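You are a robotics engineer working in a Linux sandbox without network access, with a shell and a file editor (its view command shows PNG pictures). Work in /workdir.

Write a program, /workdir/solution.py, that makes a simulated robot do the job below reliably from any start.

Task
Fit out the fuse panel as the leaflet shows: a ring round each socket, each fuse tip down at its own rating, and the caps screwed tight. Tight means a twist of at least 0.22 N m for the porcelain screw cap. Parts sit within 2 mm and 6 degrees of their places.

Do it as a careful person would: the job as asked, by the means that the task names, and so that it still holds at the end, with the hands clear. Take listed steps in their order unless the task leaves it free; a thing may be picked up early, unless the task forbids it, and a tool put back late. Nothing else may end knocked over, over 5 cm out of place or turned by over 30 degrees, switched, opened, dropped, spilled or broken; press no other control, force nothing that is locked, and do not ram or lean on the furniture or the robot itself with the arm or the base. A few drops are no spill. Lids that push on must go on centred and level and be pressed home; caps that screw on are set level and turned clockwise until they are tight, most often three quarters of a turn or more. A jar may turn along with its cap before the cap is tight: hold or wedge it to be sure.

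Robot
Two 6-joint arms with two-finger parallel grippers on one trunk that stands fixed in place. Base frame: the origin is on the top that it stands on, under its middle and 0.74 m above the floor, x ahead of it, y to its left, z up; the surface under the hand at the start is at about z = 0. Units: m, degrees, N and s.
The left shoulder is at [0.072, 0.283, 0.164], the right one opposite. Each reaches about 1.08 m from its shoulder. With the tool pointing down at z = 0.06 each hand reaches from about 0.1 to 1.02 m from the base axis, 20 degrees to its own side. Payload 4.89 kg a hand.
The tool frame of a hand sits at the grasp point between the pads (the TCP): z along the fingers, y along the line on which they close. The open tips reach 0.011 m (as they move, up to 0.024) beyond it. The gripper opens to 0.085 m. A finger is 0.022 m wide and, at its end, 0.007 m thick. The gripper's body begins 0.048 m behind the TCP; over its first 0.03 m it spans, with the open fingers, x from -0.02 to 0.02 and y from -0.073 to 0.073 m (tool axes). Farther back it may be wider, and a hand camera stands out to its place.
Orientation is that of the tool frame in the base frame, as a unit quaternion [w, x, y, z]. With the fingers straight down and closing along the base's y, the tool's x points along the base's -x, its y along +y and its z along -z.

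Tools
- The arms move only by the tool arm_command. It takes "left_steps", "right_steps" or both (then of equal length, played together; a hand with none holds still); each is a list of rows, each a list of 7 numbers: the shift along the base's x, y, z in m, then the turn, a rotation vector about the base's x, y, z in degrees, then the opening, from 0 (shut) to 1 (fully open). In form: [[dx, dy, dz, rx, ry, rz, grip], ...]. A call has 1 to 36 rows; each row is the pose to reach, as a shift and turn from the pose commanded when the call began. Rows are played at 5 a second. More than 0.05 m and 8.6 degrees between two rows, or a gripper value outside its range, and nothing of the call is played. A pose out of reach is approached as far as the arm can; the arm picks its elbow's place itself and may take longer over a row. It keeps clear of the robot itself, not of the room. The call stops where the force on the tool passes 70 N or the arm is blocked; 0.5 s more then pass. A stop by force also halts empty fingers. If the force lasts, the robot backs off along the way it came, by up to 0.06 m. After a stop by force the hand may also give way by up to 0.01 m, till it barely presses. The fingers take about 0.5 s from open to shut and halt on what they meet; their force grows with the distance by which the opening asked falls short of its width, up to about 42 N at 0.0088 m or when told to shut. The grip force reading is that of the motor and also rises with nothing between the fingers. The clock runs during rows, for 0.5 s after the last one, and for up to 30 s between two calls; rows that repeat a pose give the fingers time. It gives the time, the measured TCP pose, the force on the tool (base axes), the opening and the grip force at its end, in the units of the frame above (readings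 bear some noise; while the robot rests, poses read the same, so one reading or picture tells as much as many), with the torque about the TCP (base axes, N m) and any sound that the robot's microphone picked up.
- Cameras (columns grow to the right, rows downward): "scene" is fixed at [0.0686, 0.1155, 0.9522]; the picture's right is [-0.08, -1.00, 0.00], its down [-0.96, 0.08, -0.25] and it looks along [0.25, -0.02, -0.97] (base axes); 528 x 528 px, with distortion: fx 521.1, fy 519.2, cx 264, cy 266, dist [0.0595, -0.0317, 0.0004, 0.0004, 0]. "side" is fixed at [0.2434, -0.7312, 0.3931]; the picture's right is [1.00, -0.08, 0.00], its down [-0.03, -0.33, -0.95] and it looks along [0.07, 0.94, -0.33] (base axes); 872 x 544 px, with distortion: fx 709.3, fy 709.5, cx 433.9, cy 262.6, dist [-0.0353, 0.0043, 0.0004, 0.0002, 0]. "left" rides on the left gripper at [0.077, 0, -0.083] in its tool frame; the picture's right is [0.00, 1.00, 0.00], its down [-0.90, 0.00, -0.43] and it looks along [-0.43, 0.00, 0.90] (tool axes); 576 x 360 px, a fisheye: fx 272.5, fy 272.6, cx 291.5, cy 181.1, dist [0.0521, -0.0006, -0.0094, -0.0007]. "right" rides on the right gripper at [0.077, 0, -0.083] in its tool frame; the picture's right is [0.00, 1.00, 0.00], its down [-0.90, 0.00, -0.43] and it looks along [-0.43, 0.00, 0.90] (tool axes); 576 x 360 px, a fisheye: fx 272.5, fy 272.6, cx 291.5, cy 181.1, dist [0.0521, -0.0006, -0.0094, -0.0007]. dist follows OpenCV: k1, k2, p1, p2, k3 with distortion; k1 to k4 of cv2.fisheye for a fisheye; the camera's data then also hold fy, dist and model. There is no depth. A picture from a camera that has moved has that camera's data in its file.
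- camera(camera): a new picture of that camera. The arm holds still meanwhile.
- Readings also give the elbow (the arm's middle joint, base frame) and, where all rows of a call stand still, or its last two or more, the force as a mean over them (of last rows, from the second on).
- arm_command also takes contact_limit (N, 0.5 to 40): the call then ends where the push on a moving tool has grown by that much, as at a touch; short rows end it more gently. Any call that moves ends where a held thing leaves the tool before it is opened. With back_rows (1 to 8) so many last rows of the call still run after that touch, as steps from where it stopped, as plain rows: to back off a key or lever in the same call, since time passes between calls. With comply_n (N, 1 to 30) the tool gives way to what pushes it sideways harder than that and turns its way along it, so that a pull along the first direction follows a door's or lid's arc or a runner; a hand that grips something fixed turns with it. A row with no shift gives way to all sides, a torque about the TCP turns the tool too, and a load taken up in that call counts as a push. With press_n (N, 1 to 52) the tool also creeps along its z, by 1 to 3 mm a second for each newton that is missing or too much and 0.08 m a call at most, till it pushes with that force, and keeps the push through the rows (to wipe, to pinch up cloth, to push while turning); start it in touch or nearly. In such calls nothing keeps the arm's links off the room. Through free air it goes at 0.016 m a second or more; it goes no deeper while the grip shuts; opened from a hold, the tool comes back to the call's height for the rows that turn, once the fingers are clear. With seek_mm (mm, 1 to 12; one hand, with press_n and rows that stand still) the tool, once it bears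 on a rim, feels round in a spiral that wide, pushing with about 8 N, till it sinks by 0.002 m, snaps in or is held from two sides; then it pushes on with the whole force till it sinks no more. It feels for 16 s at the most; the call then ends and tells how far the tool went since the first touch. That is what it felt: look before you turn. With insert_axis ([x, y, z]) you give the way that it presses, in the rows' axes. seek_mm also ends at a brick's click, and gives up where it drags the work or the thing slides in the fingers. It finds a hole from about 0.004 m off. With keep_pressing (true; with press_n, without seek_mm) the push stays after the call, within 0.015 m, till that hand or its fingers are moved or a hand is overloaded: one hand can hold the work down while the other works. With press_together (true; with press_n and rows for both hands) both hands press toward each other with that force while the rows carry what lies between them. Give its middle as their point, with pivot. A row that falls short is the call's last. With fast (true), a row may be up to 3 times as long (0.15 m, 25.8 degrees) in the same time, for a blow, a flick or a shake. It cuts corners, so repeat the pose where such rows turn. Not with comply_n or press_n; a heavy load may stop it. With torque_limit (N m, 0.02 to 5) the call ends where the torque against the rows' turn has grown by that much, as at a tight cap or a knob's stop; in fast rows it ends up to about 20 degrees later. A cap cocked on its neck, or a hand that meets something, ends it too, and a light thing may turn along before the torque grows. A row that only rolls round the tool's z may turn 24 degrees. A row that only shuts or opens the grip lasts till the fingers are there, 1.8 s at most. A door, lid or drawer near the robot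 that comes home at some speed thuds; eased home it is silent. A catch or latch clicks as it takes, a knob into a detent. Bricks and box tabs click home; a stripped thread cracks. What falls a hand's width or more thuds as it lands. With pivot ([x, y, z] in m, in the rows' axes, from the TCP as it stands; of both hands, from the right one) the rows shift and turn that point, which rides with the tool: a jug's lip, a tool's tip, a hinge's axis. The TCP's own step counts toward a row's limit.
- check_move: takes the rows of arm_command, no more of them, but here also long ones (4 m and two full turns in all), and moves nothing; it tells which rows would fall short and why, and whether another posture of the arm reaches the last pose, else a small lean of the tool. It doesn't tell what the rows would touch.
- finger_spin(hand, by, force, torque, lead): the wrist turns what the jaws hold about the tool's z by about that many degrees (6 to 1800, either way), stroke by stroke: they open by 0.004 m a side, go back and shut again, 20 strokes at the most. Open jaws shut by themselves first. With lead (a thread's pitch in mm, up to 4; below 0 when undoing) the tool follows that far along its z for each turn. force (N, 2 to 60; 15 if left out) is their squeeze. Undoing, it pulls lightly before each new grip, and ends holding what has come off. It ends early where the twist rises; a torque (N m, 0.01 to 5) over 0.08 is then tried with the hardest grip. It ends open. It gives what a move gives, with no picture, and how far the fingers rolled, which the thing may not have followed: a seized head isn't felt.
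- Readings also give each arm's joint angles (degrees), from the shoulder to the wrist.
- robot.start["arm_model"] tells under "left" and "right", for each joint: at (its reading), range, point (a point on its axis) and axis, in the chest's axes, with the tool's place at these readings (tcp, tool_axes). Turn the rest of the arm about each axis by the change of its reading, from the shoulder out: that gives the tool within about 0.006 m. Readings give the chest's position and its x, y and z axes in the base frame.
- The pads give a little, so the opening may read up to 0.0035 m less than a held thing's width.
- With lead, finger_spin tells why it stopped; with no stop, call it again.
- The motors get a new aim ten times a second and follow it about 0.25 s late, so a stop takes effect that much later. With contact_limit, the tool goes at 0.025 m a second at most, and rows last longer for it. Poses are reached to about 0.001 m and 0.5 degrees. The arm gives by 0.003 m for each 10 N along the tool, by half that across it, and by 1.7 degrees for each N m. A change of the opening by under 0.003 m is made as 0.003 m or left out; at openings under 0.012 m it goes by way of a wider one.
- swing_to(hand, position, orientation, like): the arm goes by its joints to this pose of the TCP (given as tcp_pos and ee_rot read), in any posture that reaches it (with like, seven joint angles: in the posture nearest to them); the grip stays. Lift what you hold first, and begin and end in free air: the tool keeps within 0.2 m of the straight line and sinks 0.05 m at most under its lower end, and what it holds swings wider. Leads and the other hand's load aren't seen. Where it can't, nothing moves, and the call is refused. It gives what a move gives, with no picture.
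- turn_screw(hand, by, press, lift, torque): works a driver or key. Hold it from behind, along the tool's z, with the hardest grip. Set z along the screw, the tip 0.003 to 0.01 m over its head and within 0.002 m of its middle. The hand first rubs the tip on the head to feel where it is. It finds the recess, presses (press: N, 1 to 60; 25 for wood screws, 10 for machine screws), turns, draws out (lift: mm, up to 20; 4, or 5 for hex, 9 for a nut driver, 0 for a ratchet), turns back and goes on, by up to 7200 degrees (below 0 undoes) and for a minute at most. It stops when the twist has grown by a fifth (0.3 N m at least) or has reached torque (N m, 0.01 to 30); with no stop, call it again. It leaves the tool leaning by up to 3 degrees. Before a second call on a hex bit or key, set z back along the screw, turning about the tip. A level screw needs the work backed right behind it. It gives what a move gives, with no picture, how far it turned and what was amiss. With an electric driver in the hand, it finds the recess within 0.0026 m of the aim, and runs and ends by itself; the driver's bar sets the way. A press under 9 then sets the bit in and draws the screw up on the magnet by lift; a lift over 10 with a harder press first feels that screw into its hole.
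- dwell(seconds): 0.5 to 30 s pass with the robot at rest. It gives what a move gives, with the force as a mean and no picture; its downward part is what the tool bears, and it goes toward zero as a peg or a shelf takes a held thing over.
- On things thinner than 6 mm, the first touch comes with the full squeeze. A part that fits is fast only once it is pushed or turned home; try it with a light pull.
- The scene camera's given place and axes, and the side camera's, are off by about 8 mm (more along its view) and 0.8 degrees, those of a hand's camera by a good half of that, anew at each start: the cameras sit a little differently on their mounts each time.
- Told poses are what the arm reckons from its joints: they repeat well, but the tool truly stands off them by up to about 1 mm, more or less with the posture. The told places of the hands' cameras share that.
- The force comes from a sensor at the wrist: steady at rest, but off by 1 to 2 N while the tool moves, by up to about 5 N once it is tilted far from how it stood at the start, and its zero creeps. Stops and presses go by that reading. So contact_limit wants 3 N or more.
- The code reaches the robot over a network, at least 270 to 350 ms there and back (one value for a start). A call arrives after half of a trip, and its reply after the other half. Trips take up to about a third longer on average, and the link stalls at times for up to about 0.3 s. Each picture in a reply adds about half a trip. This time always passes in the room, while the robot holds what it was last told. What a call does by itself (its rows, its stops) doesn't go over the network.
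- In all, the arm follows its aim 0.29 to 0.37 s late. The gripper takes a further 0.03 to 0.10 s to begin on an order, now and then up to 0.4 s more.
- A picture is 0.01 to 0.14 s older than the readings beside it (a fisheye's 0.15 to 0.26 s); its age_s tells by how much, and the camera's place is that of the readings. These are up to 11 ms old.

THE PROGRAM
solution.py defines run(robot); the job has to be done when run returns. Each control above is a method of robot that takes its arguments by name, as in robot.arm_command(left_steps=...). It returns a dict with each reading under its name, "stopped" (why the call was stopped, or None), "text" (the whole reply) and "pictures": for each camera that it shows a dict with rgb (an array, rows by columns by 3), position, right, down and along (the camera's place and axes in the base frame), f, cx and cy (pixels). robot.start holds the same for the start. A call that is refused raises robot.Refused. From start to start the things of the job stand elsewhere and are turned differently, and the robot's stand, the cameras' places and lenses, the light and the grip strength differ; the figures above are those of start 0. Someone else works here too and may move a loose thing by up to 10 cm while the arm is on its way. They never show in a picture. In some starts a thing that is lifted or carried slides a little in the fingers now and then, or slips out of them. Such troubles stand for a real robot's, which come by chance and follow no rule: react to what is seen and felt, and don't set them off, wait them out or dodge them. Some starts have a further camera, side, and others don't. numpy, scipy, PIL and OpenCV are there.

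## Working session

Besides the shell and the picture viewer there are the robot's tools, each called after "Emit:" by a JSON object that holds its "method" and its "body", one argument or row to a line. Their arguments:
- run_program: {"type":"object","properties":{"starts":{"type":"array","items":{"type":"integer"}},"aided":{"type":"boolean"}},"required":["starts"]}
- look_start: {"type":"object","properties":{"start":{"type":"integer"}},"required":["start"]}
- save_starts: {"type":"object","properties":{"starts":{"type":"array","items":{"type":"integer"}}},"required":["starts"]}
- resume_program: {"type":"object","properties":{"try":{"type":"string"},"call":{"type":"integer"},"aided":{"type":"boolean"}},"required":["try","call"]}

Start 0 reads:
time: 0.0
left_tcp_pos: [0.4599, 0.3215, 0.294]
left_ee_rot: [0.0, 0.0, 1.0, 0.0]
left_ft_force: [0.0, 0.0, 0.0]
left_moment: [0.0, 0.0, 0.0]
left_finger_gap: 0.0853
left_finger_force: 0.2
left_joint angles: [-5.2, -13.7, 0.0, 109.7, 96.0, 90.0, -5.2]
left_elbow: [-0.0392, 0.404, 0.577]
right_tcp_pos: [0.5571, -0.0687, 0.2631]
right_ee_rot: [0.001, -0.001, 1.0, 0.0]
right_ft_force: [0.0, 0.0, 0.0]
right_moment: [0.0, 0.0, 0.0]
right_finger_gap: 0.0853
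right_finger_force: 0.0
right_joint angles: [22.5, 14.7, 0.0, 85.6, 100.4, 90.0, 22.4]
right_elbow: [0.1571, -0.3721, 0.5749]
chest position: [-0.0, -0.0001, 0.164]
chest axes: [[1.0, 0.0, 0.0], [0.0, 1.0, 0.0], [0.0, 0.0, 1.0]]
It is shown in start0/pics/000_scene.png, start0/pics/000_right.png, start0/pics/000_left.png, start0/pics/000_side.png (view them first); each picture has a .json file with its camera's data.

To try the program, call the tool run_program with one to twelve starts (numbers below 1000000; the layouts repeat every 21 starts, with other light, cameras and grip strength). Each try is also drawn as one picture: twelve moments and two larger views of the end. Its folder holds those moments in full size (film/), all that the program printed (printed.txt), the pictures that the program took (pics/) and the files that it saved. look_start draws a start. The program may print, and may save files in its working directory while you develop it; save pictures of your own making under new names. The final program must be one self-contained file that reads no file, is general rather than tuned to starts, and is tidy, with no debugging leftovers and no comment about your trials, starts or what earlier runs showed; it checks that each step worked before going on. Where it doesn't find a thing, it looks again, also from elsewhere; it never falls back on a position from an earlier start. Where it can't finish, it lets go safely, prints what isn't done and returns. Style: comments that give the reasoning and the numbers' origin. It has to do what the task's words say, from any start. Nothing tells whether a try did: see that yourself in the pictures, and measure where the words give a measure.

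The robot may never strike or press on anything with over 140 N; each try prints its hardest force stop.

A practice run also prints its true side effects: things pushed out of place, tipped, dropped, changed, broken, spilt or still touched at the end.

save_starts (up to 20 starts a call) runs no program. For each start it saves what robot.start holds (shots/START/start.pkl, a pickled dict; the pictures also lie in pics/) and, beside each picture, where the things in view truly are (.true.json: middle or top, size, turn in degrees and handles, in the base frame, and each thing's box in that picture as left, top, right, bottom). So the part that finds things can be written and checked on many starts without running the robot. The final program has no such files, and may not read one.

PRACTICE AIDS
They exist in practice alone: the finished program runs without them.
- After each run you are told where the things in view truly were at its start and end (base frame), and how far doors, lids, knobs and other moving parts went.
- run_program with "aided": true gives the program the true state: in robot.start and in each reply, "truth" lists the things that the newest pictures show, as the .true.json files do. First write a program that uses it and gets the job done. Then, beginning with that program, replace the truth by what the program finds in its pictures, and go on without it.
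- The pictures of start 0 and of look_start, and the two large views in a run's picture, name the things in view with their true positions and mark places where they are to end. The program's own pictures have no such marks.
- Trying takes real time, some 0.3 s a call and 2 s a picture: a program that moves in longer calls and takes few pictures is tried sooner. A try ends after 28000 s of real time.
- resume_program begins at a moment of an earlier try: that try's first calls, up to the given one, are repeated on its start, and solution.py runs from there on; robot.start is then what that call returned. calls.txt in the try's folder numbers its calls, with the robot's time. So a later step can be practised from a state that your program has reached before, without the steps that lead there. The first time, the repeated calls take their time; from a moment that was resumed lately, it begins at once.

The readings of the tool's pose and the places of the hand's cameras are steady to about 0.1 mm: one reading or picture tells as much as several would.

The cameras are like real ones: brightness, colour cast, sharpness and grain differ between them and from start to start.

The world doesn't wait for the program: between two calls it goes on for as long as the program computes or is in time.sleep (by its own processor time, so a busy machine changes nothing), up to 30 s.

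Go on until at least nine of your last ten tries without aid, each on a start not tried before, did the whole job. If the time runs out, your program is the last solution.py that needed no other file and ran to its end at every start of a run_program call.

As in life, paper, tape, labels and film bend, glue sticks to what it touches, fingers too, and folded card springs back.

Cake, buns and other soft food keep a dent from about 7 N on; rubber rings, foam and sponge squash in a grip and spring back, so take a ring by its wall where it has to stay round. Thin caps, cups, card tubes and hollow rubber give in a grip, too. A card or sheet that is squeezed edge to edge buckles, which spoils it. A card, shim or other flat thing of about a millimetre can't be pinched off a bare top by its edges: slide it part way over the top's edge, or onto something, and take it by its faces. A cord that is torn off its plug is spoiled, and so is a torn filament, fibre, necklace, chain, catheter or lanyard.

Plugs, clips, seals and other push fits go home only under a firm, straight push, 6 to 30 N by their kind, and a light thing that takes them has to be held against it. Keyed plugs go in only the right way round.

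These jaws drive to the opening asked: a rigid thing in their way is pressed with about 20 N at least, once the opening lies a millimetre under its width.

```bash
cd /workdir; ls -laR . | head -50; for f in start0/pics/*.json; do echo $f; cat $f; echo; done; nproc; free -g; python3 -V; pip list 2>/dev/null | head -50
```

```text
.:
total 16
drwxr-xr-x  4 agent agent 4096 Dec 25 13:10 .
drwxr-xr-x 22 root  root  4096 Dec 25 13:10 ..
drwxr-xr-x  2 agent agent 4096 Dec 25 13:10 pics
drwxr-xr-x  3 agent agent 4096 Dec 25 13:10 start0

./pics:
total 8
drwxr-xr-x 2 agent agent 4096 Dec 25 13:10 .
drwxr-xr-x 4 agent agent 4096 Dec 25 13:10 ..

./start0:
total 12
drwxr-xr-x 3 agent agent 4096 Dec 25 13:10 .
drwxr-xr-x 4 agent agent 4096 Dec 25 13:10 ..
drwxr-xr-x 2 agent agent 4096 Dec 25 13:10 pics

./start0/pics:
total 1772
drwxr-xr-x 2 agent agent   4096 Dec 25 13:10 .
drwxr-xr-x 3 agent agent   4096 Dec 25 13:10 ..
-rw-r--r-- 1 agent agent    275 Jan  1  1970 000_left.json
-rw-r--r-- 1 agent agent 352479 Jan  1  1970 000_left.png
-rw-r--r-- 1 agent agent    274 Jan  1  1970 000_right.json
-rw-r--r-- 1 agent agent 325012 Jan  1  1970 000_right.png
-rw-r--r-- 1 agent agent    277 Jan  1  1970 000_scene.json
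-rw-r--r-- 1 agent agent 408103 Jan  1  1970 000_scene.png
-rw-r--r-- 1 agent agent    275 Jan  1  1970 000_side.json
-rw-r--r-- 1 agent agent 693367 Jan  1  1970 000_side.png
start0/pics/000_left.json
{"position": [0.3837, 0.3225, 0.3773], "right": [0.0009, 1.0, -0.0011], "down": [0.9027, -0.0004, 0.4303], "along": [0.4303, -0.0013, -0.9027], "f": 272.5, "cx": 291.5, "cy": 181.1, "fy": 272.6, "dist": [0.0521, -0.0006, -0.0094, -0.0007], "model": "fisheye", "age_s": 0.159}
start0/pics/000_right.json
{"position": [0.4791, -0.0691, 0.346], "right": [-0.0013, 1.0, -0.0005], "down": [0.9021, 0.0014, 0.4313], "along": [0.4314, 0.0001, -0.9021], "f": 272.5, "cx": 291.5, "cy": 181.1, "fy": 272.6, "dist": [0.0521, -0.0006, -0.0094, -0.0007], "model": "fisheye", "age_s": 0.187}
start0/pics/000_scene.json
{"position": [0.0686, 0.1155, 0.9522], "right": [-0.0832, -0.9965, 0.0], "down": [-0.9641, 0.0805, -0.2532], "along": [0.2523, -0.0211, -0.9674], "f": 521.1, "cx": 264.0, "cy": 266.0, "fy": 519.2, "dist": [0.0595, -0.0317, 0.0004, 0.0004, 0], "model": "radial", "age_s": 0.019}
start0/pics/000_side.json
{"position": [0.2434, -0.7312, 0.3931], "right": [0.997, -0.0769, 0.0], "down": [-0.0251, -0.3251, -0.9454], "along": [0.0727, 0.9426, -0.326], "f": 709.3, "cx": 433.9, "cy": 262.6, "fy": 709.5, "dist": [-0.0353, 0.0043, 0.0004, 0.0002, 0], "model": "radial", "age_s": 0.031}
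2
               total        used        free      shared  buff/cache   available
Mem:               3           0           3           0           0           3
Swap:              0           0           0
Python 3.13.15
```

View /workdir/start0/pics/000_scene.png

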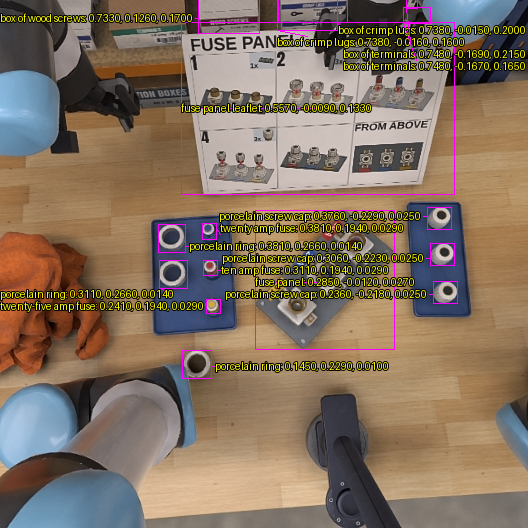

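View /workdir/start0/pics/000_right.png

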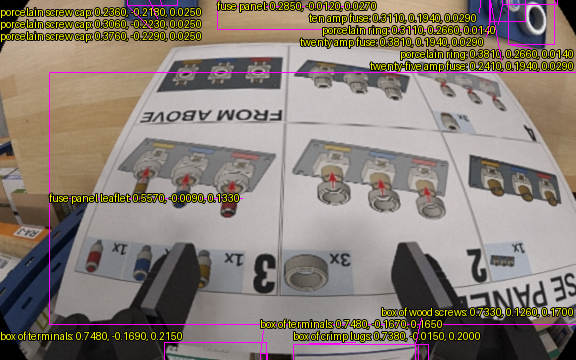

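View /workdir/start0/pics/000_left.png

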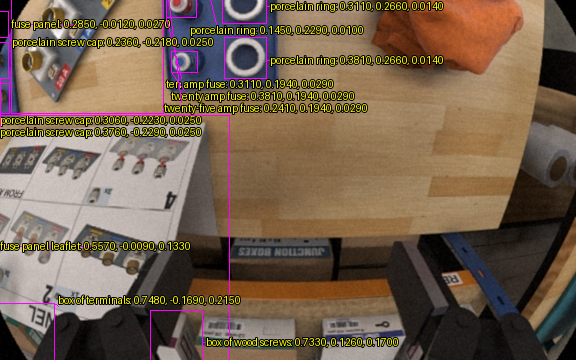

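View /workdir/start0/pics/000_side.png

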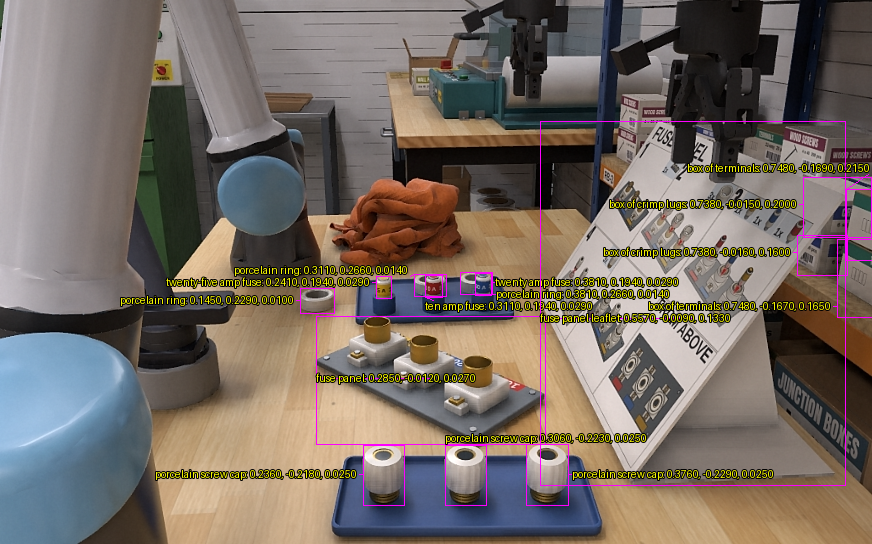

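Emit:
{"method": "save_starts", "body": {
  "starts": [0,1,2,3,4,5,6,7,8,9,10,11,12,13,14,15,16,17,18,19]
}}

```text
shots/0: start.pkl, pics/000_scene.true.json, pics/000_right.true.json, pics/000_left.true.json, pics/000_side.true.json
shots/1: start.pkl, pics/000_scene.true.json, pics/000_right.true.json, pics/000_left.true.json, pics/000_side.true.json
shots/2: start.pkl, pics/000_scene.true.json, pics/000_right.true.json, pics/000_left.true.json, pics/000_side.true.json
shots/3: start.pkl, pics/000_scene.true.json, pics/000_right.true.json, pics/000_left.true.json, pics/000_side.true.json
shots/4: start.pkl, pics/000_scene.true.json, pics/000_right.true.json, pics/000_left.true.json, pics/000_side.true.json
shots/5: start.pkl, pics/000_scene.true.json, pics/000_right.true.json, pics/000_left.true.json, pics/000_side.true.json
shots/6: start.pkl, pics/000_scene.true.json, pics/000_right.true.json, pics/000_left.true.json, pics/000_side.true.json
shots/7: start.pkl, pics/000_scene.true.json, pics/000_right.true.json, pics/000_left.true.json, pics/000_side.true.json
shots/8: start.pkl, pics/000_scene.true.json, pics/000_right.true.json, pics/000_left.true.json, pics/000_side.true.json
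shots/9: start.pkl, pics/000_scene.true.json, pics/000_right.true.json, pics/000_left.true.json, pics/000_side.true.json
shots/10: start.pkl, pics/000_scene.true.json, pics/000_right.true.json, pics/000_left.true.json, pics/000_side.true.json
shots/11: start.pkl, pics/000_scene.true.json, pics/000_right.true.json, pics/000_left.true.json, pics/000_side.true.json
shots/12: start.pkl, pics/000_scene.true.json, pics/000_right.true.json, pics/000_left.true.json, pics/000_side.true.json
shots/13: start.pkl, pics/000_scene.true.json, pics/000_right.true.json, pics/000_left.true.json, pics/000_side.true.json
shots/14: start.pkl, pics/000_scene.true.json, pics/000_right.true.json, pics/000_left.true.json, pics/000_side.true.json
shots/15: start.pkl, pics/000_scene.true.json, pics/000_right.true.json, pics/000_left.true.json, pics/000_side.true.json
shots/16: start.pkl, pics/000_scene.true.json, pics/000_right.true.json, pics/000_left.true.json, pics/000_side.true.json
shots/17: start.pkl, pics/000_scene.true.json, pics/000_right.true.json, pics/000_left.true.json, pics/000_side.true.json
shots/18: start.pkl, pics/000_scene.true.json, pics/000_right.true.json, pics/000_left.true.json, pics/000_side.true.json
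shots/19: start.pkl, pics/000_scene.true.json, pics/000_right.true.json, pics/000_left.true.json, pics/000_side.true.json
```

```bash
cd /workdir; ls -R shots | head -40; python3 -c "
import numpy, scipy, cv2, PIL; print(numpy.__version__, scipy.__version__, cv2.__version__, PIL.__version__)
try:
  import matplotlib; print('mpl')
except Exception as e: print(e)
try:
  import torch; print('torch')
except Exception as e: print(e)
try:
  import sklearn; print('sk')
except Exception as e: print(e)
"
```

```text
shots:
0
1
10
11
12
13
14
15
16
17
18
19
2
3
4
5
6
7
8
9

shots/0:
pics
start.pkl

shots/0/pics:
000_left.json
000_left.png
000_left.true.json
000_right.json
000_right.png
000_right.true.json
000_scene.json
000_scene.png
000_scene.true.json
000_side.json
000_side.png
000_side.true.json

2.3.5 1.16.1 4.12.0 12.3.0
No module named 'matplotlib'
No module named 'torch'
No module named 'sklearn'
```

```bash
cd /workdir; cat shots/0/pics/000_scene.true.json; echo; python3 -c "
import pickle
d=pickle.load(open('shots/0/start.pkl','rb'))
for k,v in d.items():
    if k=='pictures':
        for c,p in v.items(): print(c,{a:(b if a!='rgb' else b.shape) for a,b in p.items()})
    else: print(k,v)
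"
```

```text
{"time_s": 0.0, "things": [{"name": "fuse panel", "centre": [0.285, -0.012, 0.027], "size": [0.25, 0.12, 0.054], "yaw": 132.0, "tilt": 0, "foot_top_z": [0.0, 0.054], "box": [255, 210, 394, 349]}, {"name": "porcelain ring", "centre": [0.145, 0.229, 0.01], "size": [0.048, 0.048, 0.02], "yaw": 35.0, "tilt": 0, "foot_top_z": [0.0, 0.02], "box": [182, 350, 211, 378]}, {"name": "ten amp fuse", "centre": [0.311, 0.194, 0.029], "size": [0.021, 0.021, 0.05], "yaw": -90.0, "tilt": 0, "foot_top_z": [0.004, 0.054], "box": [203, 260, 217, 275]}, {"name": "porcelain ring", "centre": [0.311, 0.266, 0.014], "size": [0.048, 0.048, 0.02], "yaw": -90.0, "tilt": 0, "foot_top_z": [0.004, 0.024], "box": [159, 260, 187, 288]}, {"name": "twenty amp fuse", "centre": [0.381, 0.194, 0.029], "size": [0.021, 0.021, 0.05], "yaw": -90.0, "tilt": 0, "foot_top_z": [0.004, 0.054], "box": [202, 223, 216, 239]}, {"name": "porcelain ring", "centre": [0.381, 0.266, 0.014], "size": [0.048, 0.048, 0.02], "yaw": -90.0, "tilt": 0, "foot_top_z": [0.004, 0.024], "box": [158, 224, 185, 252]}, {"name": "twenty-five amp fuse", "centre": [0.241, 0.194, 0.029], "size": [0.021, 0.021, 0.05], "yaw": -90.0, "tilt": 0, "foot_top_z": [0.004, 0.054], "box": [206, 299, 220, 313]}, {"name": "porcelain screw cap", "centre": [0.236, -0.218, 0.025], "size": [0.035, 0.035, 0.042], "yaw": 85.0, "tilt": 0, "foot_top_z": [0.004, 0.046], "box": [433, 281, 457, 303]}, {"name": "porcelain screw cap", "centre": [0.306, -0.223, 0.025], "size": [0.035, 0.035, 0.042], "yaw": 85.0, "tilt": 0, "foot_top_z": [0.004, 0.046], "box": [430, 243, 454, 265]}, {"name": "porcelain screw cap", "centre": [0.376, -0.229, 0.025], "size": [0.035, 0.035, 0.042], "yaw": 85.0, "tilt": 0, "foot_top_z": [0.004, 0.046], "box": [427, 207, 451, 229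]}, {"name": "fuse panel leaflet", "centre": [0.557, -0.009, 0.133], "size": [0.42, 0.193, 0.265], "yaw": -92.0, "tilt": 0, "foot_top_z": [0.0, 0.265], "box": [181, 22, 454, 194]}, {"name": "box of crimp lugs", "centre": [0.738, -0.015, 0.2], "size": [0.11, 0.08, 0.04], "yaw": -91.0, "tilt": 0, "foot_top_z": [0.18, 0.22], "box": [278, -1, 347, 22]}, {"name": "box of crimp lugs", "centre": [0.738, -0.016, 0.16], "size": [0.11, 0.08, 0.04], "yaw": -90.0, "tilt": 0, "foot_top_z": [0.14, 0.18], "box": [277, -1, 337, 30]}, {"name": "box of terminals", "centre": [0.748, -0.169, 0.215], "size": [0.13, 0.1, 0.05], "yaw": -90.0, "tilt": 0, "foot_top_z": [0.19, 0.24], "box": [406, -2, 417, 8]}, {"name": "box of terminals", "centre": [0.748, -0.167, 0.165], "size": [0.13, 0.1, 0.05], "yaw": -91.0, "tilt": 0, "foot_top_z": [0.14, 0.19], "box": [403, 7, 430, 23]}, {"name": "box of wood screws", "centre": [0.733, 0.126, 0.17], "size": [0.1, 0.07, 0.06], "yaw": -91.0, "tilt": 0, "foot_top_z": [0.14, 0.2], "box": [198, -1, 259, 33]}]}
stopped None
text time: 0.0
left_tcp_pos: [0.4599, 0.3215, 0.294]
left_ee_rot: [0.0, 0.0, 1.0, 0.0]
left_ft_force: [0.0, 0.0, 0.0]
left_moment: [0.0, 0.0, 0.0]
left_finger_gap: 0.0853
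left_finger_force: 0.2
left_joint angles: [-5.2, -13.7, 0.0, 109.7, 96.0, 90.0, -5.2]
left_elbow: [-0.0392, 0.404, 0.577]
right_tcp_pos: [0.5571, -0.0687, 0.2631]
right_ee_rot: [0.001, -0.001, 1.0, 0.0]
right_ft_force: [0.0, 0.0, 0.0]
right_moment: [0.0, 0.0, 0.0]
right_finger_gap: 0.0853
right_finger_force: 0.0
right_joint angles: [22.5, 14.7, 0.0, 85.6, 100.4, 90.0, 22.4]
right_elbow: [0.1571, -0.3721, 0.5749]
chest position: [-0.0, -0.0001, 0.164]
chest axes: [[1.0, 0.0, 0.0], [0.0, 1.0, 0.0], [0.0, 0.0, 1.0]]
time 0.0
left_tcp_pos [0.4599, 0.3215, 0.294]
left_ee_rot [0.0, 0.0, 1.0, 0.0]
left_ft_force [0.0, 0.0, 0.0]
left_moment [0.0, 0.0, 0.0]
left_finger_gap 0.0853
left_finger_force 0.2
left_joint angles [-5.2, -13.7, 0.0, 109.7, 96.0, 90.0, -5.2]
left_elbow [-0.0392, 0.404, 0.577]
right_tcp_pos [0.5571, -0.0687, 0.2631]
right_ee_rot [0.001, -0.001, 1.0, 0.0]
right_ft_force [0.0, 0.0, 0.0]
right_moment [0.0, 0.0, 0.0]
right_finger_gap 0.0853
right_finger_force 0.0
right_joint angles [22.5, 14.7, 0.0, 85.6, 100.4, 90.0, 22.4]
right_elbow [0.1571, -0.3721, 0.5749]
chest position [-0.0, -0.0001, 0.164]
chest axes [[1.0, 0.0, 0.0], [0.0, 1.0, 0.0], [0.0, 0.0, 1.0]]
scene {'position': array([0.0686, 0.1155, 0.9522]), 'right': array([-0.0832, -0.9965,  0.    ]), 'down': array([-0.9641,  0.0805, -0.2532]), 'along': array([ 0.2523, -0.0211, -0.9674]), 'f': 521.1, 'cx': 264.0, 'cy': 266.0, 'fy': 519.2, 'dist': array([ 0.0595, -0.0317,  0.0004,  0.0004,  0.    ]), 'model': 'radial', 'age_s': 0.019, 'rgb': (528, 528, 3)}
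right {'position': array([ 0.4791, -0.0691,  0.346 ]), 'right': array([-1.3e-03,  1.0e+00, -5.0e-04]), 'down': array([0.9021, 0.0014, 0.4313]), 'along': array([ 4.314e-01,  1.000e-04, -9.021e-01]), 'f': 272.5, 'cx': 291.5, 'cy': 181.1, 'fy': 272.6, 'dist': array([ 0.0521, -0.0006, -0.0094, -0.0007]), 'model': 'fisheye', 'age_s': 0.187, 'rgb': (360, 576, 3)}
left {'position': array([0.3837, 0.3225, 0.3773]), 'right': array([ 9.0e-04,  1.0e+00, -1.1e-03]), 'down': array([ 9.027e-01, -4.000e-04,  4.303e-01]), 'along': array([ 0.4303, -0.0013, -0.9027]), 'f': 272.5, 'cx': 291.5, 'cy': 181.1, 'fy': 272.6, 'dist': array([ 0.0521, -0.0006, -0.0094, -0.0007]), 'model': 'fisheye', 'age_s': 0.159, 'rgb': (360, 576, 3)}
side {'position': array([ 0.2434, -0.7312,  0.3931]), 'right': array([ 0.997 , -0.0769,  0.    ]), 'down': array([-0.0251, -0.3251, -0.9454]), 'along': array([ 0.0727,  0.9426, -0.326 ]), 'f': 709.3, 'cx': 433.9, 'cy': 262.6, 'fy': 709.5, 'dist': array([-0.0353,  0.0043,  0.0004,  0.0002,  0.    ]), 'model': 'radial', 'age_s': 0.031, 'rgb': (544, 872, 3)}
arm_model {'left': {'at': [-5.18, -13.68, 0.0, 109.7, 96.02, 89.97, -5.18], 'range': [[-170.0, 170.0], [-95.0, 112.0], [0.0, 0.0], [2.0, 164.0], [-66.0, 273.0], [-170.0, 170.0], [-175.0, 175.0]], 'point': [[0.06, 0.42, 0.0], [0.0725, 0.2826, 0.0], [0.0725, 0.2826, 0.0], [-0.0395, 0.404, 0.413], [0.3488, 0.4391, 0.3719], [0.3602, 0.3127, 0.3719], [0.4598, 0.3216, 0.2719]], 'axis': [[0.0, 0.0, -1.0], [-0.0903, 0.9959, 0.0], [0.0, 0.0, 0.0], [-0.0903, 0.9959, 0.0], [0.0903, -0.9959, 0.0], [0.9959, 0.0903, 0.0001], [-0.0002, 0.0005, 1.0]], 'slides': [False, False, False, False, False, False, False], 'tcp': [0.4599, 0.3216, 0.1299], 'tool_axes': [[-1.0, 0.0, -0.0002], [0.0, 1.0, -0.0005], [0.0002, -0.0005, -1.0]]}, 'right':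 {'at': [22.53, 14.69, 0.0, 85.64, 100.41, 90.01, 22.42], 'range': [[-170.0, 170.0], [-95.0, 112.0], [0.0, 0.0], [2.0, 164.0], [-66.0, 273.0], [-170.0, 170.0], [-175.0, 175.0]], 'point': [[0.06, -0.42, 0.0], [0.0071, -0.2925, 0.0], [0.0071, -0.2925, 0.0], [0.1569, -0.3722, 0.4111], [0.5131, -0.2244, 0.3408], [0.4644, -0.1071, 0.3408], [0.5569, -0.0688, 0.241]], 'axis': [[0.0, 0.0, 1.0], [-0.3832, 0.9237, 0.0], [0.0, 0.0, 0.0], [-0.3832, 0.9237, 0.0], [0.3832, -0.9237, 0.0], [-0.9237, -0.3832, -0.0013], [0.0013, 0.0004, -1.0]], 'slides': [False, False, False, False, False, False, False], 'tcp': [0.5571, -0.0687, 0.0989], 'tool_axes': [[-1.0, -0.002, -0.0013], [-0.002, 1.0, 0.0004], [0.0013, 0.0004, -1.0]]}}
```

Emit:
{"method": "save_starts", "body": {
  "starts": [20,21,22,23,24,25,26,27,28,29,30,31,32,33,34,35,36,37,38,39]
}}

```text
shots/20: start.pkl, pics/000_scene.true.json, pics/000_right.true.json, pics/000_left.true.json, pics/000_side.true.json
shots/21: start.pkl, pics/000_scene.true.json, pics/000_right.true.json, pics/000_left.true.json, pics/000_side.true.json
shots/22: start.pkl, pics/000_scene.true.json, pics/000_right.true.json, pics/000_left.true.json, pics/000_side.true.json
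shots/23: start.pkl, pics/000_scene.true.json, pics/000_right.true.json, pics/000_left.true.json, pics/000_side.true.json
shots/24: start.pkl, pics/000_scene.true.json, pics/000_right.true.json, pics/000_left.true.json, pics/000_side.true.json
shots/25: start.pkl, pics/000_scene.true.json, pics/000_right.true.json, pics/000_left.true.json, pics/000_side.true.json
shots/26: start.pkl, pics/000_scene.true.json, pics/000_right.true.json, pics/000_left.true.json, pics/000_side.true.json
shots/27: start.pkl, pics/000_scene.true.json, pics/000_right.true.json, pics/000_left.true.json, pics/000_side.true.json
shots/28: start.pkl, pics/000_scene.true.json, pics/000_right.true.json, pics/000_left.true.json, pics/000_side.true.json
shots/29: start.pkl, pics/000_scene.true.json, pics/000_right.true.json, pics/000_left.true.json, pics/000_side.true.json
shots/30: start.pkl, pics/000_scene.true.json, pics/000_right.true.json, pics/000_left.true.json, pics/000_side.true.json
shots/31: start.pkl, pics/000_scene.true.json, pics/000_right.true.json, pics/000_left.true.json, pics/000_side.true.json
shots/32: start.pkl, pics/000_scene.true.json, pics/000_right.true.json, pics/000_left.true.json, pics/000_side.true.json
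shots/33: start.pkl, pics/000_scene.true.json, pics/000_right.true.json, pics/000_left.true.json, pics/000_side.true.json
shots/34: start.pkl, pics/000_scene.true.json, pics/000_right.true.json, pics/000_left.true.json, pics/000_side.true.json
shots/35: start.pkl, pics/000_scene.true.json, pics/000_right.true.json, pics/000_left.true.json, pics/000_side.true.json
shots/36: start.pkl, pics/000_scene.true.json, pics/000_right.true.json, pics/000_left.true.json, pics/000_side.true.json
shots/37: start.pkl, pics/000_scene.true.json, pics/000_right.true.json, pics/000_left.true.json, pics/000_side.true.json
shots/38: start.pkl, pics/000_scene.true.json, pics/000_right.true.json, pics/000_left.true.json, pics/000_side.true.json
shots/39: start.pkl, pics/000_scene.true.json, pics/000_right.true.json, pics/000_left.true.json, pics/000_side.true.json
```

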